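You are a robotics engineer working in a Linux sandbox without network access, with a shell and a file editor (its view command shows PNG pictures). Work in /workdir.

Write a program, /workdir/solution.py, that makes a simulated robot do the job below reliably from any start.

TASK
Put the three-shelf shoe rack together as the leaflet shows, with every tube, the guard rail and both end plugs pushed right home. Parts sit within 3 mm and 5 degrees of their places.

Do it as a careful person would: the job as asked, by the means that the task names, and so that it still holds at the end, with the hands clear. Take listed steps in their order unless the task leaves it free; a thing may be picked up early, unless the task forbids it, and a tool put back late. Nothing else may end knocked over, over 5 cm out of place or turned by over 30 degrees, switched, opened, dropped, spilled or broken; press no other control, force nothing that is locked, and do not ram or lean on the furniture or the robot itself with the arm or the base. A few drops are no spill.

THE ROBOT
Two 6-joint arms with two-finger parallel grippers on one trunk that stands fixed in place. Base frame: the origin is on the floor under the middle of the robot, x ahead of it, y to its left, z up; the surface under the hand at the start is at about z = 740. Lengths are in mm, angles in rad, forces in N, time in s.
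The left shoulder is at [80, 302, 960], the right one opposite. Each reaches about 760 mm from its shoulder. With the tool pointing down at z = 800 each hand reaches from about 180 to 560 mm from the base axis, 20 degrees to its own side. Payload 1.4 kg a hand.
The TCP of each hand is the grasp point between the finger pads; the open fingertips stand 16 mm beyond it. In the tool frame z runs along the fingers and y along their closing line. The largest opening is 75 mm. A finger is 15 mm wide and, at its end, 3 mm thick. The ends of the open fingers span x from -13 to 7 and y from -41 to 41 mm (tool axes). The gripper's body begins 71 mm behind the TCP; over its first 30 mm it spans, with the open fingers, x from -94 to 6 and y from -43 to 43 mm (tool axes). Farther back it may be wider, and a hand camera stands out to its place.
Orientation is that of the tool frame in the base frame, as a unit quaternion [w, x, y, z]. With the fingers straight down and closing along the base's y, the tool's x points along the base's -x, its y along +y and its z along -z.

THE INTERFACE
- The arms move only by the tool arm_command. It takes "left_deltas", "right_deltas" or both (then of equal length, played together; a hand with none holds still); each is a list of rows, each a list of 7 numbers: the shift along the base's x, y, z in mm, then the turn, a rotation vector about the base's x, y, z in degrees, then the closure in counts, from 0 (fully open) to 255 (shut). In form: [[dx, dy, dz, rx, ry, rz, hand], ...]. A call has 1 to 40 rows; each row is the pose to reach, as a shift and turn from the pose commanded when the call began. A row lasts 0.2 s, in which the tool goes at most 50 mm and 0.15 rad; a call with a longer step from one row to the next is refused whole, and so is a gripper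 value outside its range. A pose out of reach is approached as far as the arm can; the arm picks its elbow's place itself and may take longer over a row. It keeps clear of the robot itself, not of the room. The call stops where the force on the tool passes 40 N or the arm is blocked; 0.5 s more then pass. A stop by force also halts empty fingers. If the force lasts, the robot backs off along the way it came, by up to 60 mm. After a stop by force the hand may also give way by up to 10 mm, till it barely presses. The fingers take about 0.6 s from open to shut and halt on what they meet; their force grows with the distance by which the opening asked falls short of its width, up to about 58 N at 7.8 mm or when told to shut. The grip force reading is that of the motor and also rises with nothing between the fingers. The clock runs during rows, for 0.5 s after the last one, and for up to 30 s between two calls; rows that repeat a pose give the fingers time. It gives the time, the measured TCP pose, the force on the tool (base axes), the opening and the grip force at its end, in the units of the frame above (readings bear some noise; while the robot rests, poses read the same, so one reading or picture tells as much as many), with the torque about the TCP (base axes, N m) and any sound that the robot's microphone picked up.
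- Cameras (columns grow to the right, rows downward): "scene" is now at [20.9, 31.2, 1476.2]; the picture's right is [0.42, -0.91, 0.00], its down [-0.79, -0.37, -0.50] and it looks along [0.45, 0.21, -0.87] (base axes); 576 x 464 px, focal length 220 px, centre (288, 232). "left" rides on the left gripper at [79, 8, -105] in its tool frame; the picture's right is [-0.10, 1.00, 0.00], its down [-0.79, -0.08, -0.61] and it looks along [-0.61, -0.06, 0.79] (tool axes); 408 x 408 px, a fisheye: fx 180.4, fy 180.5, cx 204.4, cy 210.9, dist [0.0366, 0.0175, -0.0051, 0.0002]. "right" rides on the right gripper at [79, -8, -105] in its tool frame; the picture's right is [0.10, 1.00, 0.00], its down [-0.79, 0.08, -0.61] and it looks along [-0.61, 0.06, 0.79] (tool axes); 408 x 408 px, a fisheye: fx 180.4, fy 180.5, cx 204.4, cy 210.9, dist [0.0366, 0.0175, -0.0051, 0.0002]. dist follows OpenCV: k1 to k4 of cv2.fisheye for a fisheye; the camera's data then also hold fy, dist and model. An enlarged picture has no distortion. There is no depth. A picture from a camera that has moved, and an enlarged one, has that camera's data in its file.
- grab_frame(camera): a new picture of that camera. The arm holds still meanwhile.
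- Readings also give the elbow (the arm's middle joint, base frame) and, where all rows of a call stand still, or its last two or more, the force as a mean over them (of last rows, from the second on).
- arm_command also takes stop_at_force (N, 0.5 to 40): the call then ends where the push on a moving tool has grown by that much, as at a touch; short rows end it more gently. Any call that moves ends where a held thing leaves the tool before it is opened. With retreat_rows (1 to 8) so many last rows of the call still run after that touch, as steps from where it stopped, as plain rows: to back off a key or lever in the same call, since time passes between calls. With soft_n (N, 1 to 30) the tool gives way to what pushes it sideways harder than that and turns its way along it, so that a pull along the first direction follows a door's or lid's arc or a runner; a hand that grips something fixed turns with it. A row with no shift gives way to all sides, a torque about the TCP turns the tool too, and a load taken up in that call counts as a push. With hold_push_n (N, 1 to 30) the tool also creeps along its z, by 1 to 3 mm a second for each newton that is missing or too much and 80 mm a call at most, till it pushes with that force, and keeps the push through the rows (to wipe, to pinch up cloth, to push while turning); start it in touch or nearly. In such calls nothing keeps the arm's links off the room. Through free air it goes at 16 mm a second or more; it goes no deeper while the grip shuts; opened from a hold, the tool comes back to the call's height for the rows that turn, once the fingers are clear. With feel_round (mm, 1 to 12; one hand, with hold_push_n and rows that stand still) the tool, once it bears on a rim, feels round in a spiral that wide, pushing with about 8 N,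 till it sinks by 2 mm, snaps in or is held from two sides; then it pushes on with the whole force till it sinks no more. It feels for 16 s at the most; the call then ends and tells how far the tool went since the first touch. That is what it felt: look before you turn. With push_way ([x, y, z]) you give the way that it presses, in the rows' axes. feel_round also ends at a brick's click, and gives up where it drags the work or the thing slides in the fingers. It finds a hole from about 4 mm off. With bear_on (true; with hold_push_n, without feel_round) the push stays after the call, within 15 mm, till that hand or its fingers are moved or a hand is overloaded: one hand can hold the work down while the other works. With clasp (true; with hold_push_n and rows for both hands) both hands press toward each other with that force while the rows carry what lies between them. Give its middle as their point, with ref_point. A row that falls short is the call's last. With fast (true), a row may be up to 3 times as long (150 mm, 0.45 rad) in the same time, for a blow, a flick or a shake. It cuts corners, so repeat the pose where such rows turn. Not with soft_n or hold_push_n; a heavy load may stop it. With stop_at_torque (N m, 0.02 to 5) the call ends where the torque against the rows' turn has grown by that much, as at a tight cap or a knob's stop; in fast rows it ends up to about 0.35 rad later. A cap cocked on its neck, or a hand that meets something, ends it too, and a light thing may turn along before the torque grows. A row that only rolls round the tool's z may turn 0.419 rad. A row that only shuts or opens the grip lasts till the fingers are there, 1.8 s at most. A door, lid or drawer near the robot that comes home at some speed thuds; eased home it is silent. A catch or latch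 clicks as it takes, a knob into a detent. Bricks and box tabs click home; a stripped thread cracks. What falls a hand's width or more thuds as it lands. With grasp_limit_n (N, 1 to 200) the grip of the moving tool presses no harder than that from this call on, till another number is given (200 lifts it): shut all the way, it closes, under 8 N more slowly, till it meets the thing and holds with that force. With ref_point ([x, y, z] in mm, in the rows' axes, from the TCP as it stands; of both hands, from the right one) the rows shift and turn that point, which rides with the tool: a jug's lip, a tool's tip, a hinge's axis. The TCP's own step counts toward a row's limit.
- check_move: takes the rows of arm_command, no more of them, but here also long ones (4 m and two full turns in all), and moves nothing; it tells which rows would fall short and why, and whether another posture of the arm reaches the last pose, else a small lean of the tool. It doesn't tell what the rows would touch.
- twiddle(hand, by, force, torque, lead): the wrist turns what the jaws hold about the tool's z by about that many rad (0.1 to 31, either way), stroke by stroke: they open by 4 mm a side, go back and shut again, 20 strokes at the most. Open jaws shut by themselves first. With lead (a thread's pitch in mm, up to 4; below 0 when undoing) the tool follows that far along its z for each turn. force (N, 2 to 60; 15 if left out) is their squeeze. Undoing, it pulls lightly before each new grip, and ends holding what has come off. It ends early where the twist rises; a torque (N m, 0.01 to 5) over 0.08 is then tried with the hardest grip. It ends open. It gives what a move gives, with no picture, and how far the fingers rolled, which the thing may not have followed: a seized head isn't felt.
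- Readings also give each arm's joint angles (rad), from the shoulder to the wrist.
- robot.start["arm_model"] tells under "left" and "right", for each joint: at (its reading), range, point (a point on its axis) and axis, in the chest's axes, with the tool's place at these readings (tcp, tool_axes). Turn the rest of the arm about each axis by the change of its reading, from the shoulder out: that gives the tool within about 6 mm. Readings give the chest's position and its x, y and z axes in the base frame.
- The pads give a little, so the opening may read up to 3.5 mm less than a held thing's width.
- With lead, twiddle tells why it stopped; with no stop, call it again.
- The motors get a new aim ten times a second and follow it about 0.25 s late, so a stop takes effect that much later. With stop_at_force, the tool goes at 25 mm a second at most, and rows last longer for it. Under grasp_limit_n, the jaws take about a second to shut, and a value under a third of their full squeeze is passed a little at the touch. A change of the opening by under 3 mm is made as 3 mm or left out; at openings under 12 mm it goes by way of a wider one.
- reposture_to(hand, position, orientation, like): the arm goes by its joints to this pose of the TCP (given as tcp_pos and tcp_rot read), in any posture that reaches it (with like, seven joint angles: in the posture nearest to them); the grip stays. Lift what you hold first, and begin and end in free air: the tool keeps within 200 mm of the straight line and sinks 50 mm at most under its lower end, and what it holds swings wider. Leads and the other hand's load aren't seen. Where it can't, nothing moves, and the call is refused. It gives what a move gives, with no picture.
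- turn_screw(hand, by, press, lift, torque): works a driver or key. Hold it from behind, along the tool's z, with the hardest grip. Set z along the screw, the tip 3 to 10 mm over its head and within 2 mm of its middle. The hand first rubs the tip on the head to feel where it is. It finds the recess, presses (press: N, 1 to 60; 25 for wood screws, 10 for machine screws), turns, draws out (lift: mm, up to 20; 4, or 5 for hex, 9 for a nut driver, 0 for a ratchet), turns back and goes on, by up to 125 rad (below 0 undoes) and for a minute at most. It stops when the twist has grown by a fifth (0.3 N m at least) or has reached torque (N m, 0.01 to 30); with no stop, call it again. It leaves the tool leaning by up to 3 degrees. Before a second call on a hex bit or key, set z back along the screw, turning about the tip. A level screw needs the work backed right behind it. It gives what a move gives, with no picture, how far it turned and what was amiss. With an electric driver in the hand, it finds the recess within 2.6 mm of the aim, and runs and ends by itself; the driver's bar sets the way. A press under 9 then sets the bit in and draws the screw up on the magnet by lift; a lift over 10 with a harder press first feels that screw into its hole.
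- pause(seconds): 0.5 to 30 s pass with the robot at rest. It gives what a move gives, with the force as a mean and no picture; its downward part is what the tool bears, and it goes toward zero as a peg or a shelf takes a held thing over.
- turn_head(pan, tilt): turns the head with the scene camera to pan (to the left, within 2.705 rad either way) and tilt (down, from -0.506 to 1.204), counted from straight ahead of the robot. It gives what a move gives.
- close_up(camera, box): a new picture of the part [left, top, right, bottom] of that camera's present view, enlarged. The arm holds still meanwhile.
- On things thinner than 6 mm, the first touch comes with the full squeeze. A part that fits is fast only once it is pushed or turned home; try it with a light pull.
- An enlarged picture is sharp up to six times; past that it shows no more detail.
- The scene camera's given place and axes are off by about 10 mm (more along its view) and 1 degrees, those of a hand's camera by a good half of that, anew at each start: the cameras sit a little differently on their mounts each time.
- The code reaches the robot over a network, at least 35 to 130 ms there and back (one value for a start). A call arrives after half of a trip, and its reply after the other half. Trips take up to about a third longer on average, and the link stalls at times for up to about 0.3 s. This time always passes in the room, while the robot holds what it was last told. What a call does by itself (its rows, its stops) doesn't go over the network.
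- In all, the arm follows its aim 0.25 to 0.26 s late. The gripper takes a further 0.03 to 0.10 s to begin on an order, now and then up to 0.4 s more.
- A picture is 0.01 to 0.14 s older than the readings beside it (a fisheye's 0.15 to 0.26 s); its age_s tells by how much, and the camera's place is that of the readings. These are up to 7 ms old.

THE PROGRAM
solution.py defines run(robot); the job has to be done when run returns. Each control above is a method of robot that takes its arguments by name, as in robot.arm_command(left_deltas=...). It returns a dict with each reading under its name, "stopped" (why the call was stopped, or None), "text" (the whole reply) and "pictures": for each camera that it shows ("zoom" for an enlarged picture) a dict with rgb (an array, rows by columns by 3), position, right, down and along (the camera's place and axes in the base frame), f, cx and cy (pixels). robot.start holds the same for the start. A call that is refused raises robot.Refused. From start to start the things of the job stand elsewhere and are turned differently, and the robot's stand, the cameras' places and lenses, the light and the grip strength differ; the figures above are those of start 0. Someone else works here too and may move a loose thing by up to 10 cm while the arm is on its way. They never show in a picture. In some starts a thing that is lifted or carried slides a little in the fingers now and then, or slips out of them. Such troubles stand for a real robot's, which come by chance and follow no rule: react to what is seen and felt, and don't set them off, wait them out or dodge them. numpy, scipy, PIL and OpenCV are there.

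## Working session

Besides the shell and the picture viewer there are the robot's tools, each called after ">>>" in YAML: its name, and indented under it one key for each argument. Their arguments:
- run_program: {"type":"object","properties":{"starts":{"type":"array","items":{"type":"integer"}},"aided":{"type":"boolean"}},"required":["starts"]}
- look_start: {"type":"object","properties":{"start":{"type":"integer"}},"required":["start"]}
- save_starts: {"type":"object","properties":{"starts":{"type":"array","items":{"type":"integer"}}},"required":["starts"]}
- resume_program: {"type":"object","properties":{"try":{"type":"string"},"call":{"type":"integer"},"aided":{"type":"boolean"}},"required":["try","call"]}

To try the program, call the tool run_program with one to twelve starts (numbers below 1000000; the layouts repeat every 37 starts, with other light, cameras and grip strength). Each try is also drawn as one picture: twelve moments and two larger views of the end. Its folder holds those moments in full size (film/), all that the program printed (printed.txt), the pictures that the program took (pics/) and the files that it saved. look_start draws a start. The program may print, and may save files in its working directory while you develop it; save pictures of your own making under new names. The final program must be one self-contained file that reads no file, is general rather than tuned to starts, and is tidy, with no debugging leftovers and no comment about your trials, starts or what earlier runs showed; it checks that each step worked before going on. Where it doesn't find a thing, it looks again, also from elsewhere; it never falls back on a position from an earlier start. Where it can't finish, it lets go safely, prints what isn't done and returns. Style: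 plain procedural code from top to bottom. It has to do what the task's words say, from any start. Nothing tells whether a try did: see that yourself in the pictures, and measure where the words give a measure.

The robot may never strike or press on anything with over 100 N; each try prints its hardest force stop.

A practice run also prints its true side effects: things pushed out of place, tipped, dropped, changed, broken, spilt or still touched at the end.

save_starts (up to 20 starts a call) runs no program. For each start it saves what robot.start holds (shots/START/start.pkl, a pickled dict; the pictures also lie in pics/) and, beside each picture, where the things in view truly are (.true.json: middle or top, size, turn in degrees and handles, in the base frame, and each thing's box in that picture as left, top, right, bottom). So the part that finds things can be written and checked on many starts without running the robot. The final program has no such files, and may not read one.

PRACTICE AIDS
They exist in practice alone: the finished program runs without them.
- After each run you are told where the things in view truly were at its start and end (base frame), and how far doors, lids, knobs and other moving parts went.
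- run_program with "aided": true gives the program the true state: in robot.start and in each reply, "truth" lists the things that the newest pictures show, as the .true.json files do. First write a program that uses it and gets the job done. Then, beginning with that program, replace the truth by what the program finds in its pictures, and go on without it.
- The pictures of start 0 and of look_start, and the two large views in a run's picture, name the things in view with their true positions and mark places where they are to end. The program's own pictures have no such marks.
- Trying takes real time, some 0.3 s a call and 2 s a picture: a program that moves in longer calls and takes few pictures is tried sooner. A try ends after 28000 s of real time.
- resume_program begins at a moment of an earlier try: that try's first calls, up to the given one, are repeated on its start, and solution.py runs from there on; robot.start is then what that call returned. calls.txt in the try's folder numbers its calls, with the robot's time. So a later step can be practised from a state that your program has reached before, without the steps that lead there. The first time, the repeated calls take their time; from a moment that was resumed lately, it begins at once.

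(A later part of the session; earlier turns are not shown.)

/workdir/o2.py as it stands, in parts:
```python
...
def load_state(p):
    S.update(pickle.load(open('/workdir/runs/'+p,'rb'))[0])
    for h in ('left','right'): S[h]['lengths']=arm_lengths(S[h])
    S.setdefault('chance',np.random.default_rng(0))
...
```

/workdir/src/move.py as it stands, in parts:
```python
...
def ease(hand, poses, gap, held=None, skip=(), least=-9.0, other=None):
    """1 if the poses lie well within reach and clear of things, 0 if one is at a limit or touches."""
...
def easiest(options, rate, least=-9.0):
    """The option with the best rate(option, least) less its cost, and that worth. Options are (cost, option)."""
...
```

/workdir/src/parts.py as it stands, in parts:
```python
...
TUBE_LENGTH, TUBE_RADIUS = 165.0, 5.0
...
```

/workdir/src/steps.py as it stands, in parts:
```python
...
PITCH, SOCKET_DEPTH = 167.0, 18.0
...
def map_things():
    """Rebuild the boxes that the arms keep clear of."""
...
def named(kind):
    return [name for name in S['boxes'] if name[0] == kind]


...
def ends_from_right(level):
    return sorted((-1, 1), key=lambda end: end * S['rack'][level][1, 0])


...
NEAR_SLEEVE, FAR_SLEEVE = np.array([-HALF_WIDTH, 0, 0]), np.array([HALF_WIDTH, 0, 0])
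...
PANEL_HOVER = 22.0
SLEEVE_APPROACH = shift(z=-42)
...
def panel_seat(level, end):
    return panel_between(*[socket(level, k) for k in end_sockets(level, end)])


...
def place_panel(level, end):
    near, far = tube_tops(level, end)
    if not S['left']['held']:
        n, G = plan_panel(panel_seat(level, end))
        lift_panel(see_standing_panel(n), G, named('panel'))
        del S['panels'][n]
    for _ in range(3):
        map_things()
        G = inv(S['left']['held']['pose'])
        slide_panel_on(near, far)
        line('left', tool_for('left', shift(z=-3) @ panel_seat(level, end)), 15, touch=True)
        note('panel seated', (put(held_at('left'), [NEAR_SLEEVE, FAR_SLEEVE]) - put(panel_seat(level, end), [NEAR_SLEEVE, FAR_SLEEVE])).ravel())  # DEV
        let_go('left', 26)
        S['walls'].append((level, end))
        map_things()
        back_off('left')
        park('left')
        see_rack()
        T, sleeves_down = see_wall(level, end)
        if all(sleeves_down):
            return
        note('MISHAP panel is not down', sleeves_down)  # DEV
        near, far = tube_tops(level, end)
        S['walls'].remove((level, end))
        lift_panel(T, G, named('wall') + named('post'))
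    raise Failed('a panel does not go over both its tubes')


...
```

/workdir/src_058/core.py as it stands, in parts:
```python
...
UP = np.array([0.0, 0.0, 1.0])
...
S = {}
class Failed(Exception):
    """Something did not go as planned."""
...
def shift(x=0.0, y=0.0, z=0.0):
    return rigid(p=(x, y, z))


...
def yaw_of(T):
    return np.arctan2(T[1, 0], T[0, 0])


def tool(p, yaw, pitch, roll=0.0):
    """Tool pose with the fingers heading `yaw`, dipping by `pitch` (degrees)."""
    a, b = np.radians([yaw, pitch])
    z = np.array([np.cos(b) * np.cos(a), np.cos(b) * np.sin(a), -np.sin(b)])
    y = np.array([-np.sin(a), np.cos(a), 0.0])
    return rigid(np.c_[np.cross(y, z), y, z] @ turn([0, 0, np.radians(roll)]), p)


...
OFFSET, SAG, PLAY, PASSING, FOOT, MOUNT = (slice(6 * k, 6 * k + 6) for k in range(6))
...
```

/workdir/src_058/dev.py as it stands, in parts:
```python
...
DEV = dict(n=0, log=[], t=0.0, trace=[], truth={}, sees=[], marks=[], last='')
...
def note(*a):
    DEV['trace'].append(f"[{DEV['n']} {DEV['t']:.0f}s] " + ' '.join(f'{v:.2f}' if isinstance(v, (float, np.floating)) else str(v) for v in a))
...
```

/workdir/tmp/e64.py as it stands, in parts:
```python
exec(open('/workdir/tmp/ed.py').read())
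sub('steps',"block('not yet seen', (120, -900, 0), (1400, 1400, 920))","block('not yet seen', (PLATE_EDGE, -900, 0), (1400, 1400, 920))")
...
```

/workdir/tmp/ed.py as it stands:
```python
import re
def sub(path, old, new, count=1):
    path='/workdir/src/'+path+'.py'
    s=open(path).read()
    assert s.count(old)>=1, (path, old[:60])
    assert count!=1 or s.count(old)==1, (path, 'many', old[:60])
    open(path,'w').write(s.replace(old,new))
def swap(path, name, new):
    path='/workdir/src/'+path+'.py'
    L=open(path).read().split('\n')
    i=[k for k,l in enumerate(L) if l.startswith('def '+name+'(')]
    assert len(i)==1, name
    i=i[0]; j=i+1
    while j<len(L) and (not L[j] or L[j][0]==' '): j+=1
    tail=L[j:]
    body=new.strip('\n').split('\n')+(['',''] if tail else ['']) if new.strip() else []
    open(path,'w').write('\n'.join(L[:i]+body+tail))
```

```bash
cd /workdir && cat o2.py src/dev.py; cat tmp/f12.py
```

```text
# offline access to the program's functions
import sys,os,pickle
src=''.join(open(f'/workdir/src/{p}.py').read() for p in ['core','move','see','shelves','parts','steps'] if os.path.exists(f'/workdir/src/{p}.py'))
exec(src.replace('def run(robot)','def job(robot)')); exec(open('/workdir/src/dev.py').read())
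from PIL import Image
def load_state(p):
    S.update(pickle.load(open('/workdir/runs/'+p,'rb'))[0])
    for h in ('left','right'): S[h]['lengths']=arm_lengths(S[h])
    S.setdefault('chance',np.random.default_rng(0))
def tile(ims,cols,out='/workdir/tmp/a.png'):
    h=max(i.shape[0] for i in ims);w=max(i.shape[1] for i in ims)
    M=np.zeros((h*((len(ims)+cols-1)//cols),w*cols,3),np.uint8)
    for k,i in enumerate(ims):
        if i.ndim==2: i=np.dstack([i]*3)
        M[k//cols*h:k//cols*h+i.shape[0],k%cols*w:k%cols*w+i.shape[1]]=np.clip(i,0,255)
    Image.fromarray(M).save(out)
import json,glob
def pics(run):
    """pictures of a run, in order, with call number n, C (camera-from-table), tool poses"""
    log=pickle.load(open(f'/workdir/runs/{run}/log.pkl','rb'))
    es=[e for e in log if 'pic' in e]
    fs=sorted(glob.glob(f'/workdir/runs/{run}/pics/*.png'),key=lambda f:int(os.path.basename(f).split('_')[0]))
    fs=[f for f in fs if not os.path.basename(f).startswith('000')]
    fs=fs[len(fs)-len(es):]
    out=[]
    for e,f in zip(es,fs):
        p=dict(e['pic']);p['rgb']=np.array(Image.open(f).convert('RGB'));p['n']=e['n'];p['C']=p['from']=e.get('C');p['tool']=e.get('tool');p['file']=f;p['truth']=e.get('truth');out.append(p)
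    return out
def load_log(run): return pickle.load(open(f'/workdir/runs/{run}/log.pkl','rb'))
def mark(p,P,im=None,col=(0,255,0),r=2,C=None):
    im=p['rgb'].copy() if im is None else im
    for u in pixels(p,put(p['C'] if C is None else C,np.reshape(P,(-1,3)))):
        if np.abs(u).max()<5000: cv2.circle(im,tuple(int(round(v*16-8)) for v in u),int(r*16),col,1,cv2.LINE_AA,4)
    return im
def outline(p,T,z0,z1,r,im,col=(0,255,0),C=None):
    C=p['C'] if C is None else C
    X=C@T;e=inv(X)[:3,3];side=unit(np.cross([0,0,1],e))
    for s in (-1,1): mark(p,put(T,np.linspace([0,0,z0],[0,0,z1],14)+s*r*side),im,col,0.5,C)
    a=np.linspace(0,6.28,16)
    for z in (z0,z1): mark(p,put(T,np.c_[r*np.cos(a),r*np.sin(a),a*0+z]),im,col,0.5,C)
    return im
def show(run,a,b,h='left'):
    load_state(run+'/end.pkl')
    for e in load_log(run):
        if a<=e['n']<=b and 'r' in e and h+'_deltas' in e['rows']:
            c=e['cmd0'][h]; s=np.array(e['rows'][h+'_deltas']); C=rigid(turn(np.radians(s[3:6]))@c[:3,:3], c[:3,3]+s[:3])
            q=np.array(e['r'][h+'_joint angles'])[JOINTS]
            print(e['n'],true_chain(h,q)[0][:3,3].round(1),'lag',(e['r'][h+'_tcp_pos']-C[:3,3]).round(1),'F',e['r'][h+'_contact_force'],'dq',((posture(h,C)[0]-q)*1000).round(),'miss',e.get('miss',np.zeros(3))[:3].round(1),'gap',e['r'][h+'_finger_gap'],'q',q)

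# ---------------------------------------------------------------- DEV
import pickle, time, traceback, copy as _copy
np.set_printoptions(precision=2, suppress=True, linewidth=200)
DEV = dict(n=0, log=[], t=0.0, trace=[], truth={}, sees=[], marks=[], last='')
PLAIN = ('t', '_tcp_pos', '_tcp_rot', '_contact_force', '_torque', '_finger_gap', '_grip_force', '_joint angles', '_elbow', 'chest position', 'chest axes', 'head pan, tilt', 'truth')
def note(*a):
    DEV['trace'].append(f"[{DEV['n']} {DEV['t']:.0f}s] " + ' '.join(f'{v:.2f}' if isinstance(v, (float, np.floating)) else str(v) for v in a))
def record(name, arguments, reply):
    DEV['n'] += 1; DEV['t'] = reply.get('t', DEV['t']); DEV['reply'] = reply
    e = dict(n=DEV['n'], name=name, args={k: v for k, v in arguments.items() if 'deltas' not in k})
    if reply.get('pictures'):
        p = list(reply['pictures'].values())[0]
        e['pic'] = {k: v for k, v in p.items() if k != 'rgb'}; e['pic']['eye'] = arguments.get('camera')
        try: e['C'] = eye(arguments['camera']); e['tool'] = {h: where(h) for h in ('left', 'right')}
        except Exception: pass
    if reply.get('truth'):
        e['truth'] = reply['truth']; DEV['truth'] = reply['truth']
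    if 'left_tcp_pos' in reply:
        e['rows'] = {k: v[-1] for k, v in arguments.items() if 'deltas' in k}; e['cmd0'] = {h: S[h]['command'] for h in ('left', 'right') if h in S}
        e['r'] = {k: v for k, v in reply.items() if k not in ('pictures', 'text', 'truth')}
        ex = [l for l in reply['text'].split('\n') if l.split(':')[0].replace('left', '').replace('right', '') not in PLAIN and 'joints allow' not in l and 'mean force' not in l and 'stops so far' not in l]
        if ex or reply['stopped']: note('  !', name, reply['stopped'], ex)
    DEV['log'].append(e)
def state(tag, h='left'):
    r = DEV['reply']
    note(tag, h, where(h)[:3, 3], 'lag', chain(h, S[h]['q'])[0][:3, 3] - S[h]['command'][:3, 3], 'F', np.array(r.get(h + '_mean force', S[h]['force'])), 'T', r.get(h + '_torque'), 'gap', S[h]['gap'], 'pitch', np.degrees(np.arcsin(-where(h)[2, 2])))
def truth(name, near=None):
    T = DEV['truth']; T = T['things'] if isinstance(T, dict) else T
    T = [t for t in T if name in t['name']]
    if near is not None: T = sorted(T, key=lambda t: np.linalg.norm(np.subtract(t['centre'][:len(near)], near)))[:1]
    return T
def tr(name, near):
    for t in truth(name, near): note('   TRUE', t['name'], t['centre'], 'yaw', t['yaw'], 'tilt', t['tilt'], t['foot_top_z'])
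def dump(tag='state'):
    pickle.dump(({k: v for k, v in S.items() if k != 'robot'}, DEV['n']), open(tag + '.pkl', 'wb'))
def restore(robot, path):
    s, n = pickle.load(open(path, 'rb')); S.update(s); S['robot'] = robot; DEV['n'] = n; S.setdefault('chance', np.random.default_rng(0))
    for h in ('left', 'right'): S[h]['lengths'] = arm_lengths(S[h])
    if 'pictures' not in robot.start or 'arm_model' not in robot.start or len(robot.start['pictures']) < 3:
        robot.start['pictures'] = S['lenses']
def finish():
    open('trace.txt', 'w').write('\n'.join(DEV['trace']) + '\n'); pickle.dump(DEV['log'], open('log.pkl', 'wb'))
    try: dump('end')
    except Exception: pass
def run(robot):
    DEV['truth'] = robot.start.get('truth') or {}
    try: main(robot)
    except Exception:
        note(traceback.format_exc()); print(traceback.format_exc()[-600:])
    finally: finish()
def true_frame():
    """table-from-true, from the three shelves"""
    A = np.array([T[:2, 3] for T in S['rack'] + S['loose']]); B = np.array([truth('shelf', a)[0]['centre'][:2] for a in A])
    a, b = (A - A.mean(0)) @ [1, 1j], (B - B.mean(0)) @ [1, 1j]
    R = turn([0, 0, np.angle((a * b.conj()).sum())])
    S['true'] = rigid(R, np.r_[A.mean(0), 0] - R @ np.r_[B.mean(0), 0])
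    note('true frame', twist(S['true']), put(S['true'], np.c_[B, B[:, 0] * 0])[:, :2] - A)
def true_at(name, near):
    near = put(inv(S['true']), np.r_[near, 0][:3])[:len(near)]
    t = (truth(name, near) + [dict(name='none', centre=[0, 0, 0], yaw=0, tilt=0, foot_top_z=0)])[0]
    return put(S['true'], t['centre']), t
def trt(name, near):
    p, t = true_at(name, near); note('   TRUE', t['name'], p, 'yaw', t['yaw'] + np.degrees(yaw_of(S['true'])), 'tilt', t['tilt'], t['foot_top_z'])
def knobs():
    return eval(open('/workdir/tmp/knobs.txt').read())
def told(tag, belief, T, *points):
    points = points or [np.zeros(3)]
    note(tag, '|'.join(DEV['sees']), 'turn', np.degrees(twist(inv(T) @ belief['T'])[3:]), *[f"moved {put(belief['T'], p) - put(T, p)} sd {np.sqrt(np.diag(point_doubt(belief, p))).round(1)}" for p in points])
    DEV['sees'] = []
    if DEV['log']: DEV['log'][-1].setdefault('told', []).append((tag, belief['T'], T))
def held_truth(name, centre):
    if DEV['truth'] and 'true' in S:
        T = held_at('left'); p, t = true_at(name, put(T, centre))
        note('   TRUE held', name, p - put(T, centre), 'tilt', t['tilt'], 'believed', np.degrees(np.arccos(min(1, T[2, 2]))))
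def check(tag):
    if DEV['truth'] and tag == 'ready': true_frame()
    dump(tag); note('CHECK', tag, 'at call', DEV['n'], 'real', round(time.time() - DEV['t0']))
def go_on(robot, path, first):
    restore(robot, path)
    steps = [('base_shelf', bring_base_near), ('lower_tubes', place_tubes, 0), ('lower_panels', place_panels, 0), ('middle_shelf', place_shelf, 1),
             ('upper_tubes', place_tubes, 1), ('upper_panels', place_panels, 1), ('top_shelf', place_shelf, 2), ('guard_rail', place_rail), ('end_plugs', place_plugs)]
    for s in steps[first] if isinstance(first, slice) else steps[first:]:
        carry_out(*s[1:]); check(s[0])
DEV['t0'] = time.time()
# plans of all steps from a run's ready state: what run[:dx_M:dy_R] ...
exec(open('/workdir/o2.py').read())
import time
class Done(Exception): pass
def stop(*a): raise Done
lift_shelf=grip=stop
def see_rack(): return 0
def see_loose_shelf(n): return 0
def see_standing_rail(*a): return 0
fingers=stop
what=sys.argv[1]
for spec in sys.argv[2:]:
    run,dx,dxM,dyR,foot,dxB,dxR=(spec.split(":")+["0"]*6)[:7]; dx,dxM,dyR,foot,dxB,dxR=map(float,(dx,dxM,dyR,foot,dxB,dxR))
    load_state(run+'/ready.pkl'); DEV['trace']=[]
    S['left']['x'][FOOT][0]+=foot
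    for kind in ('panels','tubes','loose','rack'): S[kind]=[shift(x=dx)@T for T in S[kind]]
    S['rail']=shift(x=dx)@S['rail']; S['board']=np.array(S['board'])+[dx,dx,0,0]; S['work']=np.array(S['work'])+[dx,dx,0,0]
    S['rack']=[shift(x=dxM)@S['rack'][0]]; S['loose'][1]=shift(x=dxR,y=dyR)@S['loose'][1]
    for kind in ('panels','tubes'): S[kind]=[shift(x=dxB)@T for T in S[kind]]
    S['rail']=shift(x=dxB)@S['rail']; S['board']=np.array(S['board'])+[dxB,dxB,0,0]; map_things()
    S['rail']=min(S['panels'],key=lambda T:T[0,3])@RAIL_FROM_PANEL; S['board'][0]=S['rail'][0,3]-15; S['holders']=[T[:2,3] for T in S['tubes']]; S['slide']=BOARD_SLIDE*(S['rail'][0,3]<PLATE_EDGE+45); map_things()
    def attempt(tag,f,*a):
        t=time.time(); DEV['trace']=[]; r=None
        try: r=f(*a)
        except Failed as e: note('FAILED',e)
        except Done: pass
        if tag in what: print('  ',tag,round(time.time()-t,1),*[l[7:] for l in DEV['trace']])
        return r
    print(spec,'rail',S['rail'][0,3].round(),'R',S['loose'][1][:2,3].round(),'M',S['rack'][0][:2,3].round(),'feet',S['left']['x'][FOOT][:2].round(),S['right']['x'][FOOT][:2].round())
    for _ in range(4):
        pl=base_place()
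        if pl is None: break
        r=attempt('b',plan_base,S['rack'][0],pl) if 'b' in what else None
        S['rack']=[r[1][-1] if r else pl]; map_things()
    for level in (0,1):
        for k in [k for end in ends_from_right(level) for k in end_sockets(level, end)[::-1]]:
            r=attempt('t',plan_tube,level,k) if 't' in what else None
            del S['tubes'][r[0] if r else int(np.argmax([T[1,3] for T in S['tubes']]))]; S['posts'].append((level,k)); map_things()
        for end in ends_from_right(level):
            r=attempt('p',plan_panel,panel_seat(level,end)) if 'p' in what else None
            del S['panels'][r[0] if r else 0]; S['walls'].append((level,end)); map_things()
        seat=shelf_seat(level+1)
        if 's' in what: attempt('s',take_shelf,shift(z=SOCKET_DEPTH+30)@seat,seat)
        S['rack'].append(seat); del S['loose'][0]; map_things()
    seat=rail_seat(far_sockets())
    if 'r' in what: attempt('r',take_rail,shift(z=34)@seat,seat)
    x=S['rail'][0,3]+38; S['rail']=None; S['guard']=seat; map_things()
    if 'g' in what:
      for y in (180,260):
        for end in ends_from_right(2): attempt('g',plan_plug,shift(x,y+S['board'][2]-115,778),socket(2,end_sockets(2,end)[0]))
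```

```bash
cd /workdir && cat > tmp/k2.py <<'EOF'
# worth of every panel row for the two upper places
exec(open('/workdir/o2.py').read())
import time
def best_for(seat,T,pitches,depths,yaws):
    hover = shift(z=TUBE_LENGTH - SOCKET_DEPTH + PANEL_HOVER) @ seat
    def rate(G, least):
        placing = ease('left', [hover @ G, seat @ G, seat @ G @ shift(z=-45)], 26, skip=named('post'), least=least)
        return min(placing, ease('left', [T @ G, T @ G @ SLEEVE_APPROACH, shift(z=38) @ T @ G], 22, skip=named('panel'), least=least)) if placing > least else -9
    grips = [(abs(pitch - 45) / 300 + depth / 400 - yaw / 100, tool(NEAR_SLEEVE - depth * UP, yaw, pitch) @ shift(z=yaw / 4)) for pitch in pitches for depth in depths for yaw in yaws]
    return easiest(grips,rate,-3)[1]
for run in sys.argv[1:]:
    load_state(run+'/ready.pkl'); allp=sorted(S['panels'],key=lambda T:T[0,3])
    load_state(run+'/upper_tubes.pkl')
    print(run,'rows',[round(T[0,3]) for T in allp],'y',round(allp[0][1,3]),'yaw',np.degrees(yaw_of(allp[0])).round(1),'rack',S['rack'][0][:2,3].round(),np.degrees(yaw_of(S['rack'][0])).round(1),'foot',S['left']['x'][FOOT][:2].round())
    for fine in (0,1):
      out=[]
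      for end in ends_from_right(1):
        row=[]
        for T in allp:
            S['panels']=[T]; map_things()
            row.append(best_for(panel_seat(1,end),T,*((range(20,70,5),(13,35,50,62),(0,-6,-11,-15)) if not fine else (range(16,50,2),(13,24,35,50,62),(0,-6,-11,-15)))))
        out.append(np.round(row,2))
      print('   ',*out)
EOF
ls runs/060_start194; nproc; for r in 060_start194 060_start195 060_start203 060_start197 060_start201 058_start74 058_start45 058_start68 058_start101 058_start118 058_start60 058_start72; do (python3 tmp/k2.py $r > tmp/k2_$r.txt 2>&1 &) ; done; sleep 100; cat tmp/k2_*.txt
```

```text
base_shelf.pkl
calls.txt
end.pkl
end_plugs.pkl
film
film.png
guard_rail.pkl
log.pkl
lower_panels.pkl
lower_tubes.pkl
middle_shelf.pkl
pics
printed.txt
ready.pkl
solution.py
top_shelf.pkl
trace.txt
upper_panels.pkl
upper_tubes.pkl
2
058_start101 rows [387, 423, 461, 498] y 462 yaw 85.8 rack [657. 289.] -90.4 foot [16. -5.]
Traceback (most recent call last):
  File "/workdir/tmp/k2.py", line 20, in <module>
    S['panels']=[T]; map_things()
                     ~~~~~~~~~~^^
  File "<string>", line 1374, in map_things
ValueError: too many values to unpack (expected 3)
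058_start118 rows [342, 379, 416, 453] y 463 yaw 90.1 rack [600. 296.] -90.2 foot [-1. -2.]
Traceback (most recent call last):
  File "/workdir/tmp/k2.py", line 20, in <module>
    S['panels']=[T]; map_things()
                     ~~~~~~~~~~^^
  File "<string>", line 1374, in map_things
ValueError: too many values to unpack (expected 3)
058_start45 rows [221, 259, 296, 333] y 476 yaw 89.6 rack [536. 304.] -90.1 foot [9. 9.]
Traceback (most recent call last):
  File "/workdir/tmp/k2.py", line 20, in <module>
    S['panels']=[T]; map_things()
                     ~~~~~~~~~~^^
  File "<string>", line 1374, in map_things
ValueError: too many values to unpack (expected 3)
058_start60 rows [221, 259, 295, 332] y 464 yaw 90.3 rack [532. 302.] -90.4 foot [17.  0.]
Traceback (most recent call last):
  File "/workdir/tmp/k2.py", line 20, in <module>
    S['panels']=[T]; map_things()
                     ~~~~~~~~~~^^
  File "<string>", line 1374, in map_things
ValueError: too many values to unpack (expected 3)
058_start68 rows [246, 284, 321, 356] y 456 yaw 90.1 rack [556. 295.] -90.5 foot [-0. -7.]
Traceback (most recent call last):
  File "/workdir/tmp/k2.py", line 20, in <module>
    S['panels']=[T]; map_things()
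                     ~~~~~~~~~~^^
  File "<string>", line 1374, in map_things
ValueError: too many values to unpack (expected 3)
058_start72 rows [208, 246, 282, 319] y 460 yaw 90.1 rack [517. 299.] -89.9 foot [ 2. -2.]
Traceback (most recent call last):
  File "/workdir/tmp/k2.py", line 20, in <module>
    S['panels']=[T]; map_things()
                     ~~~~~~~~~~^^
  File "<string>", line 1374, in map_things
ValueError: too many values to unpack (expected 3)
058_start74 rows [307, 344, 381, 418] y 463 yaw 90.0 rack [564. 301.] -90.0 foot [-15.  -1.]
Traceback (most recent call last):
  File "/workdir/tmp/k2.py", line 20, in <module>
    S['panels']=[T]; map_things()
                     ~~~~~~~~~~^^
  File "<string>", line 1374, in map_things
ValueError: too many values to unpack (expected 3)
060_start194 rows [315, 353, 390, 427] y 460 yaw 90.2 rack [573. 303.] -90.2 foot [2. 2.]
    [-0.12  0.64  0.15 -0.69] [-0.41  0.2  -0.39 -1.15]
    [-0.02  0.74  0.36 -0.66] [-0.14  0.2  -0.37 -0.98]
060_start195 rows [313, 351, 388, 425] y 474 yaw 90.2 rack [568. 313.] -90.5 foot [-1.  9.]
    [ 0.13  0.77  0.2  -0.84] [ 0.07  0.19 -0.56 -1.01]
    [ 0.21  0.81  0.42 -0.81] [ 0.21  0.32 -0.38 -0.88]
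060_start197 rows [354, 390, 428, 464] y 462 yaw 88.8 rack [611. 300.] -90.5 foot [-1.  1.]
    [-0.51  0.37  0.29 -0.55] [-0.51  0.18 -0.13 -1.4 ]
    [-0.35  0.54  0.53 -0.52] [-0.35  0.16 -0.04 -1.38]
060_start201 rows [264, 286, 323, 360] y 473 yaw 89.4 rack [540. 309.] -90.6 foot [-0.  5.]
    [0.1  0.28 0.74 0.71] [-0.45  0.08  0.37 -0.29]
    [0.29 0.55 0.8  0.7 ] [-0.2   0.08  0.37 -0.29]
060_start203 rows [317, 354, 390, 429] y 466 yaw 89.9 rack [573. 305.] -90.2 foot [-15.   6.]
    [ 0.    0.65  0.21 -0.73] [ 0.02  0.22 -0.41 -1.06]
    [ 0.    0.65  0.41 -0.7 ] [ 0.02  0.32 -0.3  -0.97]
```

```bash
cd /workdir && cat > tmp/e70.py <<'EOF'
exec(open('/workdir/tmp/ed.py').read())
swap('steps','plan_panel','''def panel_grip(T, seat, least):
    """Best tool pose, in the frame of the panel at T, for bringing that panel to `seat`, and its worth."""
    hover = shift(z=TUBE_LENGTH - SOCKET_DEPTH + PANEL_HOVER) @ seat

    def rate(G, least):
        worth = ease('left', [hover @ G, seat @ G, seat @ G @ shift(z=-45)], 26, skip=named('post'), least=least)
        if worth > least:
            picking = [T @ G, T @ G @ SLEEVE_APPROACH, shift(z=38) @ T @ G]
            worth = min(worth, ease('left', picking, 22, skip=named('panel'), least=least))
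        return worth

    grips = [(abs(pitch - 45) / 300 + depth / 400 - yaw / 100, tool(NEAR_SLEEVE - depth * UP, yaw, pitch) @ shift(z=yaw / 4))
             for pitch in range(20, 66, 3) for depth in (13, 35, 50, 62) for yaw in (0, -6, -11, -15)]
    return easiest(grips, rate, least)


def plan_panel(level, end):
    """Which panel to take for one end of a shelf, and the tool's pose in its frame.

    The outer panels go first: only the inner two allow the flat grip that the upper level needs.
    Those two are shared out so that the harder of their grips is as easy as can be.
    """
    rows, grips = [T[0, 3] for T in S['panels']], {}
    wanted = (min if len(rows) == 3 else max)(rows, default=0)

    def rate(n, least):
        grips[n], worth = panel_grip(S['panels'][n], panel_seat(level, end), least)
        if len(rows) == 2 and worth > least:
            worth = min(worth, panel_grip(S['panels'][1 - n], panel_seat(level, -end), least)[1])
        return worth if worth > least else -9

    n, _ = easiest([(abs(wanted - x) / (80 if len(rows) > 2 else 800), n) for n, x in enumerate(rows)], rate, -0.8)
    if n is None:
        raise Failed('no panel is found that can be brought to the rack')
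    note('plan panel', n, rows[n], np.degrees(np.arcsin(-grips[n][2, 2])), np.degrees(np.arctan2(grips[n][1, 2], grips[n][0, 2])), grips[n][:3, 3], _)  # DEV
    return n, grips[n]
''')
sub('steps',"n, G = plan_panel(panel_seat(level, end))","n, G = plan_panel(level, end)")
EOF
python3 tmp/e70.py && sed -i "s/plan_panel,panel_seat(level,end))/plan_panel,level,end)/; s/S\['work'\]=np.array(S\['work'\])+\[dx,dx,0,0\]/S['work']=(np.array(S['work'])+[dx,dx,0,0][:len(S['work'])])[:3]/; s/S\['holders'\]=\[T\[:2,3\] for T in S\['tubes'\]\]/S['holders']=[T[:3,3] for T in S['tubes']]/" tmp/f12.py && (python3 tmp/f12.py p 060_start194 060_start195 060_start203 060_start197 060_start201 060_start199 060_start200 060_start202 060_start205 > tmp/p1.txt 2>&1 & python3 tmp/f12.py p 058_start74 058_start45 058_start68 058_start101 058_start118 058_start60 058_start72 058_start77 058_start78 > tmp/p2.txt 2>&1; wait); cat tmp/p1.txt tmp/p2.txt | cut -c1-120; grep -n "def swap" -A14 tmp/ed.py
```

```text
060_start194 rail 278.0 R [508. -64.] M [601. 340.] feet [2. 2.] [-1. -1.]
   p 0.4 plan panel 2 426.58 62.00 -11.00 [-115.37    0.25  -10.57] 0.80
   p 0.0 plan panel 2 315.48 50.00 0.00 [-114.1    0.   -13. ] 0.95
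   p 2.7 plan panel 1 389.56 32.00 -15.00 [-117.17    0.82  -11.01] 0.23
   p 0.7 plan panel 0 353.45 35.00 -6.00 [-115.32    0.13  -49.14] 0.23
060_start195 rail 276.0 R [526. -56.] M [608. 357.] feet [-0.  9.] [-5.  8.]
   p 0.4 plan panel 2 425.20 62.00 -11.00 [-115.37    0.25  -10.57] 0.80
   p 0.0 plan panel 2 313.46 47.00 0.00 [-114.1    0.   -13. ] 0.96
   p 2.5 plan panel 1 387.83 32.00 -15.00 [-117.17    0.82  -11.01] 0.37
   p 0.6 plan panel 0 351.03 32.00 -6.00 [-115.37    0.13  -34.21] 0.37
060_start203 rail 279.0 R [503. -71.] M [606. 347.] feet [-15.   6.] [10.  4.]
   p 0.5 plan panel 1 428.86 62.00 -11.00 [-115.37    0.25  -10.57] 0.78
   p 0.0 plan panel 1 316.96 47.00 0.00 [-114.1    0.   -13. ] 0.96
   p 2.6 plan panel 1 389.66 29.00 -15.00 [-117.27    0.85  -11.18] 0.21
   p 0.6 plan panel 0 354.46 32.00 -6.00 [-115.37    0.13  -49.21] 0.42
060_start197 rail 313.0 R [524. -66.] M [653. 364.] feet [-0.  2.] [-13.  -7.]
   p 0.8 plan panel 3 463.56 56.00 -11.00 [-115.61    0.29  -10.72] 0.61
   p 0.0 plan panel 1 354.12 47.00 0.00 [-114.1    0.   -13. ] 0.96
   p 2.4 plan panel 0 428.07 29.00 -15.00 [-117.27    0.85  -11.18] 0.19
   p 0.6 plan panel 0 390.36 26.00 -11.00 [-116.53    0.47  -33.79] 0.19
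060_start201 rail 224.0 R [438. -58.] M [541. 359.] feet [-0.  5.] [-12.   5.]
   p 0.3 plan panel 3 359.91 65.00 -6.00 [-114.73    0.07  -11.64] 0.84
   p 0.0 plan panel 2 263.83 50.00 0.00 [-114.1    0.   -13. ] 0.95
   p 2.5 plan panel 0 286.12 41.00 -6.00 [-115.23    0.12  -49.02] 0.34
   p 0.7 plan panel 0 322.63 32.00 -15.00 [-117.17    0.82  -48.01] 0.67
060_start199 rail 267.0 R [483. -70.] M [604. 342.] feet [-3. -8.] [-3. -8.]
   p 0.4 plan panel 2 418.74 62.00 -11.00 [-115.37    0.25  -10.57] 0.80
   p 0.0 plan panel 2 307.43 47.00 0.00 [-114.1    0.   -13. ] 0.96
   p 1.8 plan panel 1 381.54 29.00 -15.00 [-117.27    0.85  -11.18] 0.65
   p 0.6 plan panel 0 345.18 32.00 -6.00 [-115.37    0.13  -49.21] 0.65
060_start200 rail 252.0 R [482. -73.] M [577. 337.] feet [-11.  -4.] [-0. -5.]
   p 0.4 plan panel 2 401.75 62.00 -11.00 [-115.37    0.25  -10.57] 0.80
   p 0.0 plan panel 2 290.77 47.00 0.00 [-114.1    0.   -13. ] 0.96
   p 2.1 plan panel 1 364.09 29.00 -15.00 [-117.27    0.85  -11.18] 0.37
   p 0.7 plan panel 0 327.69 35.00 -6.00 [-115.32    0.13  -49.14] 0.37
060_start202 rail 264.0 R [470. -50.] M [599. 364.] feet [-1. 12.] [-1.  5.]
   p 0.4 plan panel 2 413.68 62.00 -11.00 [-115.37    0.25  -10.57] 0.80
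   p 0.0 plan panel 2 301.10 47.00 0.00 [-114.1    0.   -13. ] 0.96
   p 2.0 plan panel 1 376.77 32.00 -15.00 [-117.17    0.82  -11.01] 0.59
   p 0.7 plan panel 0 339.90 35.00 -6.00 [-115.32    0.13  -49.14] 0.59
060_start205 rail 271.0 R [470. -50.] M [597. 351.] feet [-7. -3.] [8. 3.]
   p 0.3 plan panel 3 419.46 65.00 -6.00 [-114.73    0.07  -11.64] 0.84
   p 0.0 plan panel 2 308.81 47.00 0.00 [-114.1    0.   -13. ] 0.96
   p 2.2 plan panel 1 382.98 32.00 -15.00 [-117.17    0.82  -11.01] 0.34
   p 0.7 plan panel 0 345.93 32.00 -11.00 [-116.39    0.44  -48.54] 0.34
058_start74 rail 269.0 R [499. -72.] M [595. 336.] feet [-14.  -1.] [ 6. -6.]
   p 0.4 plan panel 2 417.90 62.00 -11.00 [-115.37    0.25  -10.57] 0.80
   p 0.0 plan panel 2 307.39 47.00 0.00 [-114.1    0.   -13. ] 0.96
   p 2.2 plan panel 1 380.76 32.00 -15.00 [-117.17    0.82  -11.01] 0.36
   p 0.7 plan panel 0 344.19 29.00 -11.00 [-116.46    0.46  -33.67] 0.36
058_start45 rail 182.0 R [418. -67.] M [510. 360.] feet [10.  9.] [5. 1.]
   p 0.2 plan panel 2 332.97 65.00 0.00 [-114.1    0.   -13. ] 0.86
   p 0.0 plan panel 2 221.28 50.00 0.00 [-114.1    0.   -13. ] 0.95
   p 1.8 plan panel 1 258.57 41.00 -11.00 [-116.14    0.4   -33.2 ] 0.68
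   p 0.5 plan panel 0 296.27 35.00 -11.00 [-116.31    0.43  -48.42] 0.73
058_start68 rail 208.0 R [443. -73.] M [542. 355.] feet [-0. -6.] [ 3. -7.]
   p 0.3 plan panel 3 355.75 65.00 -6.00 [-114.73    0.07  -11.64] 0.84
   p 0.0 plan panel 2 245.96 50.00 0.00 [-114.1    0.   -13. ] 0.95
   p 2.3 plan panel 1 284.09 38.00 -11.00 [-116.23    0.41  -33.31] 0.53
   p 0.7 plan panel 0 320.55 32.00 -11.00 [-116.39    0.44  -48.54] 0.58
058_start101 rail 340.0 R [564. -82.] M [675. 342.] feet [16. -5.] [25. -7.]
   p 1.3 plan panel 2 498.34 53.00 -6.00 [-115.      0.09  -11.8 ] 0.26
   p 0.0 plan panel 2 386.91 47.00 0.00 [-114.1    0.   -13. ] 0.96
   p 1.6 plan panel 0 460.91 23.00 -15.00 [-117.43    0.89  -11.53] 0.29
   p 0.5 plan panel 0 423.43 23.00 -11.00 [-116.58    0.48  -33.93] 0.29
058_start118 rail 305.0 R [535. -71.] M [629. 339.] feet [-0. -2.] [-7. -8.]
   p 0.7 plan panel 3 453.13 59.00 -11.00 [-115.49    0.27  -10.64] 0.70
   p 0.0 plan panel 2 342.47 47.00 0.00 [-114.1    0.   -13. ] 0.96
   p 2.5 plan panel 1 416.14 29.00 -15.00 [-117.27    0.85  -11.18] 0.21
   p 0.6 plan panel 0 379.43 26.00 -11.00 [-116.53    0.47  -33.79] 0.30
058_start60 rail 184.0 R [394. -66.] M [513. 349.] feet [17.  1.] [28. -3.]
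   p 0.2 plan panel 2 332.22 65.00 -6.00 [-114.73    0.07  -11.64] 0.84
   p 0.1 plan panel 2 221.02 56.00 0.00 [-114.1    0.   -13. ] 0.93
   p 2.8 plan panel 0 258.92 44.00 -11.00 [-116.04    0.38  -48.09] 0.40
   p 0.7 plan panel 0 295.32 41.00 -6.00 [-115.23    0.12  -49.02] 0.44
058_start72 rail 170.0 R [396. -74.] M [501. 356.] feet [ 3. -1.] [ 8. -4.]
   p 0.3 plan panel 2 319.15 65.00 -6.00 [-114.73    0.07  -11.64] 0.84
   p 0.1 plan panel 2 207.87 56.00 0.00 [-114.1    0.   -13. ] 0.93
   p 2.8 plan panel 0 245.95 44.00 -11.00 [-116.04    0.38  -48.09] 0.31
   p 0.7 plan panel 0 281.87 35.00 -15.00 [-117.07    0.8   -59.85] 0.35
058_start77 rail 269.0 R [500. -69.] M [604. 354.] feet [2. 5.] [ 2. -2.]
   p 0.4 plan panel 2 417.48 62.00 -11.00 [-115.37    0.25  -10.57] 0.80
   p 0.0 plan panel 2 305.85 47.00 0.00 [-114.1    0.   -13. ] 0.96
   p 2.5 plan panel 1 381.05 32.00 -15.00 [-117.17    0.82  -11.01] 0.50
   p 0.7 plan panel 0 344.07 35.00 -6.00 [-115.32    0.13  -49.14] 0.50
058_start78 rail 287.0 R [485. -45.] M [608. 344.] feet [23. 12.] [20.  3.]
   p 0.4 plan panel 3 435.11 62.00 -6.00 [-114.8     0.07  -11.68] 0.81
   p 0.0 plan panel 2 324.95 47.00 0.00 [-114.1    0.   -13. ] 0.96
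   p 1.9 plan panel 1 398.85 29.00 -15.00 [-117.27    0.85  -11.18] 0.46
   p 0.7 plan panel 0 361.75 32.00 -6.00 [-115.37    0.13  -49.21] 0.46
8:def swap(path, name, new):
9-    path='/workdir/src/'+path+'.py'
10-    L=open(path).read().split('\n')
11-    i=[k for k,l in enumerate(L) if l.startswith('def '+name+'(')]
12-    assert len(i)==1, name
13-    i=i[0]; j=i+1
14-    while j<len(L) and (not L[j] or L[j][0]==' '): j+=1
15-    tail=L[j:]
16-    body=new.strip('\n').split('\n')+(['',''] if tail else ['']) if new.strip() else []
17-    open(path,'w').write('\n'.join(L[:i]+body+tail))
```

```bash
cd /workdir && for f in core move see shelves parts steps; do grep -n '' src/$f.py | grep -v '# DEV$' | awk -v f=$f '{l=$0; sub(/^[0-9]+:/,"",l); if (length(l)>125) print f":"$0}'; done
```

```text
move:108:        line(hand, shift(*(0.85 * error)) @ now if upright else blend(now, target, 0.9), min(12, 0.5 + np.linalg.norm(error) / 2))
move:224:    found = [posture(hand, shift(*(up * UP + back * inward)) @ T) for up in (0, 40, 90, 160, 240, 320) for back in (0, 70, 150, 240, -90)]
see:236:    x, information, _ = fit(lambda x: pixels(picture, put(inv(nudge(x)) @ C, point)) - pixel, spread(30, 0.01), 0.25 * picture['f'] / put(C, point)[2])
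shelves:33:        guesses.append((miss, flat(*(points[0, 0, :2] + 3.0 * np.array([i, j])), RIM_Z, (yaw + np.pi / 2) % np.pi - np.pi / 2)))
shelves:48:    x, _, left = fit(lambda x: np.concatenate([pixels(p, put(C @ T @ nudge(x), socket)) - seen for p, socket, seen in found]),
shelves:67:        model = detail(cv2.remap(small, u[..., 0], u[..., 1], cv2.INTER_LINEAR, borderMode=cv2.BORDER_REFLECT), 8) * mask[..., None]
parts:20:    """Marks on both sides of a rod whose axis runs from A to B in the frame T (camera-from-part), a score, and the miss of its radius."""
parts:27:    colours, inside = sample(picture, put(T, np.linspace(A, B, 96)[:, None] + np.arange(-n, n + 1)[:, None] * spacing * side))
parts:33:    strength = (np.log1p(across / 0.05) * across ** 2 / (across ** 2 + 6 * along ** 2 + 1e-6) * inside[rows]).astype(np.float32)
parts:47:        u = peak(np.pad(profile[j:j + 5, column - loose - 1:column + loose + 2], 1, 'edge') - 1e-3 * np.pad(np.zeros((5, 2 * loose + 3)), 1, constant_values=1))[0]
parts:74:    return [(picture, arc[7], seen[0], unit(seen[1] - seen[0]) * put(T, end)[2] / picture['f'] * abs(put(T, view + eye_at)[2]))], score
parts:80:    x, information, left = fit(lambda x: np.array([(pixels(picture, put(picture['from'] @ T @ nudge(x), point)) - seen) @ normal
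parts:101:    along = points[:, None] + (towards / np.linalg.norm(towards, axis=1, keepdims=True) * length)[:, None] * np.linspace(0.04, 1, 60)[:, None]
parts:102:    free = distances(along.reshape(-1, 3))[[name not in skip and name != 'board' for name in S['boxes']]].min(0, initial=99) > 1
parts:131:    marks, score = rod_end(picture, T, end, outward, radius, 1.5 + 3 * np.sqrt(normal @ point_doubt(belief, end) @ normal), plain)
parts:148:    marks = [(picture, np.array(centre, float), pixels(picture, put(T, seen)), normal * put(T, seen)[2] / picture['f']) for normal in np.eye(2)]
parts:169:    used = scores.max() > 0.4 and take_marks(belief, [(picture, middle + radius * side, u[0], (u[1] - u[0]) / np.sum((u[1] - u[0]) ** 2))], 0.8)
parts:256:             for top, score in openings(picture, BOARD_Z + TUBE_LENGTH, *TUBE_MOUTH)[:30] if off_rack(top) and top[0] < S['board'][1] + 110]
parts:304:                      for p, score in openings(picture, PLUG_TOP - 7, 11.0, 4.5, 0, 0.6)[:40] if x0 < p[0] < x1 and y0 < p[1] < y1], 20)
parts:325:    marks = [(picture, centre, pixels(picture, put(T @ across, seen)), normal * put(T, centre)[2] / picture['f']) for normal in np.eye(2)]
steps:39:        box(('wall', level, end), S['rack'][level] @ shift(end * HALF_LENGTH, 0, PANEL_HEIGHT / 2), (8, HALF_WIDTH + 8, PANEL_HEIGHT / 2))
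steps:76:        options = [(0, rigid(R, radial(hand, heading, radius, z, 0)[:3, 3])) for radius in (270, 360, 450) for z in (1060, 1140)]
steps:146:    S.update(rack=[shelves[1]], loose=[shelves[2], shelves[0]], spare=shelves[2], posts=[], walls=[], caps=[], guard=None, missed=[])
steps:156:    points = np.vstack([T[:3, 3] for T in S['tubes']] + [put(T, [side * HALF_WIDTH, 0, 0]) for T in S['panels'] for side in (-1, 1)])
steps:264:    """Pose of a part at which the right hand can offer it and the left one take it, coming from `approach`, and its worth."""
steps:277:               for x in range(240, 441, 20) for y in range(-60, 101, 20) for z in (920, 940, 980, 1020, 1060) for yaw in (-55, -40, -25, -10, -3, 5, 20)]
steps:295:    """Pass what the right hand holds to the left one, which comes from `approach` and grips at `taking` (in the part's frame)."""
steps:308:            take_up('left', T, S['right']['held']['own'], [flat(*spare, TABLE_Z, yaw) @ rest for yaw in np.radians(range(0, 360, 15))])
steps:369:    ways = [(1 - share, [flat(T[0, 3], goal[1, 3], RIM_Z, yaw_of(goal)), goal]) for share in (1, 0.7, 0.4) for goal in [blend(T, place, share)]]
steps:430:    return easiest([(abs(yaw) / 300 + max(0, 30 - abs(out + yaw - view)) / 60, turned_to(post_top(level, k), hold, out + yaw))
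steps:449:        picks = [(abs(yaw) / 400 + (order[n] - min(order)) / 250 + 0.3 * misses_at(T), (n, turned_to(T, hold, bearing('left', T[:3, 3]) + yaw), depth))
steps:454:    best, _ = easiest([(abs(pitch - 50) / 300 + (depth - 32) / 300 + short / 28, (depth, pitch, short)) for depth in (32, 45, 53, 60, 70)
steps:594:PANEL_LOAD = 0.6, np.array([0, 0, -60.0]), np.insert(grid(-112, 112, -112, -10, 17).reshape(-1, 3)[:, [0, 2, 1]], 3, 10, axis=1)
steps:659:    """1 if, with the panel at T and the left arm in this posture, the arm hides nothing round the far sleeve from the scene camera."""
steps:684:    return len(points) > 0 and see_cloth_edge(belief, close_view('left', put(T, points), 40), points[0], points[-1], SLEEVE_RADIUS)
steps:692:    whole = close_view('scene', put(T, [NEAR_SLEEVE - 30 * UP, FAR_SLEEVE, NEAR_SLEEVE + SLEEVE_DOWN, FAR_SLEEVE + SLEEVE_DOWN]), 36)
steps:720:    """Carry the held panel to `hover`. If the hand would hide its far sleeve there, it is shown to the scene camera on the way."""
steps:727:    shown, worth = easiest([(abs(angle) / 300 + abs(y) / 1000 + x / 1000, shift(-x, y) @ about(put(hover, NEAR_SLEEVE), np.radians(angle) * UP) @ hover)
steps:730:    if not len(far_sleeve_in_sight()) and far_sleeve_shows(hover, reach('left', tool_for('left', hover))) < 0.7 and worth > 0:
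steps:747:            settle('left', tool_for('left', shift(z=-10) @ tried @ tilted), put(S['left']['held']['pose'], FAR_SLEEVE + SLEEVE_DOWN), (1.5, 3), 2)
steps:803:    grip('left', T, T @ G, T @ G @ SLEEVE_APPROACH, 22, SLEEVE_WIDTH, lambda: rod_is_there(T @ shift(*NEAR_SLEEVE), SLEEVE_RADIUS, skip))
steps:897:    """Push the next loose shelf away from the robot's trunk, with the right hand's shut fingers in the slot beside an end bar."""
steps:901:    options = [(lean / 100 + abs(pitch - 80) / 300, about(tip, [0, np.radians(lean), 0]) @ tool(tip, 90, pitch) @ shift(z=-FINGER_CORNER[2]))
steps:903:    G, _ = easiest(options, lambda G, least: ease('right', [shift(z=35) @ G, G, shift(by + 12) @ G], 0, skip=[('loose', 0)], least=least), -0.5)
steps:923:    end = min((-1, 1), key=lambda end: np.linalg.norm(put(S['loose'][0], [end * HALF_LENGTH, 0, 0]) - S['right']['point'][0]))
steps:927:    takings = [easiest([(cost, G) for cost, G in grips if G[0, 3] * end > 0 and side * G[1, 3] == along], rate_placing, 0)[0] for along in (-70, -60)]
steps:928:    giving, plan = plan_hand_over(giving_grips(S['loose'][0], end, 0), [(G, shift(y=-10 * side, z=35) @ G) for G in takings if G is not None], SHELF_LOAD, 28)
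steps:968:    grips = [(abs(along + 30) / 400 + abs(pitch - 40) / 300, bar_grip(end, np.sign(seat[0, 1]), along, pitch)) for end in (-1, 1)
steps:975:        return min(rate_placing(G, least), ease('left', [T @ G, shift(z=60) @ T @ G], 28, skip=[('loose', 0), 'table'], least=least))
steps:1018:                                                   + [[end * HALF_LENGTH, 0, z, 8] for end in (-1, 1) for z in range(-70, 0, 15)])
steps:1024:    """Work the rail's bar and legs into a belief, and their tips unless it stands. Gives the picture of each leg that was seen."""
steps:1059:    """Bring both legs of the held rail into the far sockets and push it down. Once in, it is not lifted: it would take the shelf along."""
steps:1107:    G, _ = easiest(options, lambda G, least: ease('left', [G, shift(z=40) @ G, shift(by, 0, 40) @ G], 36, skip=['board'], least=least), -0.5)
steps:1125:    picks = [(along / 600 + abs(pitch - 60) / 300, tool([-along, 0, 0], 0, pitch)) for along in range(110, 171, 15) for pitch in range(40, 91, 10)]
steps:1126:    return easiest(picks, lambda G, least: ease('right', [T @ G, shift(z=100) @ T @ G], 26, skip=['rail'], least=least), 0.2 if S['slide'] > 8 else -1)[0]
steps:1130:    """Stand the gripped rail upright and lift it out of its holders, bearing toward the far leg so that this does not jam."""
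steps:1160:    grips = [(abs(pitch - 10) / 300 + beyond / 100, tool(np.zeros(3), -90, pitch, 90) @ shift(z=-beyond)) for pitch in (0, 5, 10, 15) for beyond in (0, 5)]
steps:1164:    grip('right', T, T @ giving, shift(z=40) @ T @ giving, 26, TUBE_WIDTH, lambda: see_standing_rail([12, 3, 1], [1.5, 0.1, 1]) < 5)
steps:1174:        if not see_sides(belief, close_view('scene', put(seat, [top, 0.45 * top]), 30), 0.45 * top, 0.85 * top, TUBE_RADIUS, list(S['boxes']), 0.5):
steps:1219:    places = [(abs(yaw) / 300 + max(0, 30 - abs(out + yaw - view)) / 100, corner_at(mouth + 2 * UP, out + yaw, pitch)) for yaw in range(-48, 49, 12)]
steps:1220:    return easiest(places, lambda G, least: ease('left', [G, shift(z=PLUG_STEM + 14) @ G], 28, skip=named('rack'), least=least), least)
steps:1228:        picks = [(abs(yaw) / 400, corner_at(T[:3, 3] - (PLUG_HEAD - 2) * UP, bearing('left', T[:3, 3]) + yaw, pitch)) for yaw in range(-75, 76, 15)]
steps:1229:        plans[pitch], picking = easiest(picks, lambda G, least: ease('left', [G, shift(z=30) @ G], 28, skip=['board'], least=least), least)
steps:1309:    head, sleeve = sample(picture, put(picture['from'], mouth + np.multiply.outer([[3, 5, 7, 9], [-14, -18, -22, -26]], UP)))[0].max(2)
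steps:1403:             ('the lower tubes', place_tubes, 0), ('the lower panels', place_panels, 0), ('the middle shelf', place_shelf, 1),
```

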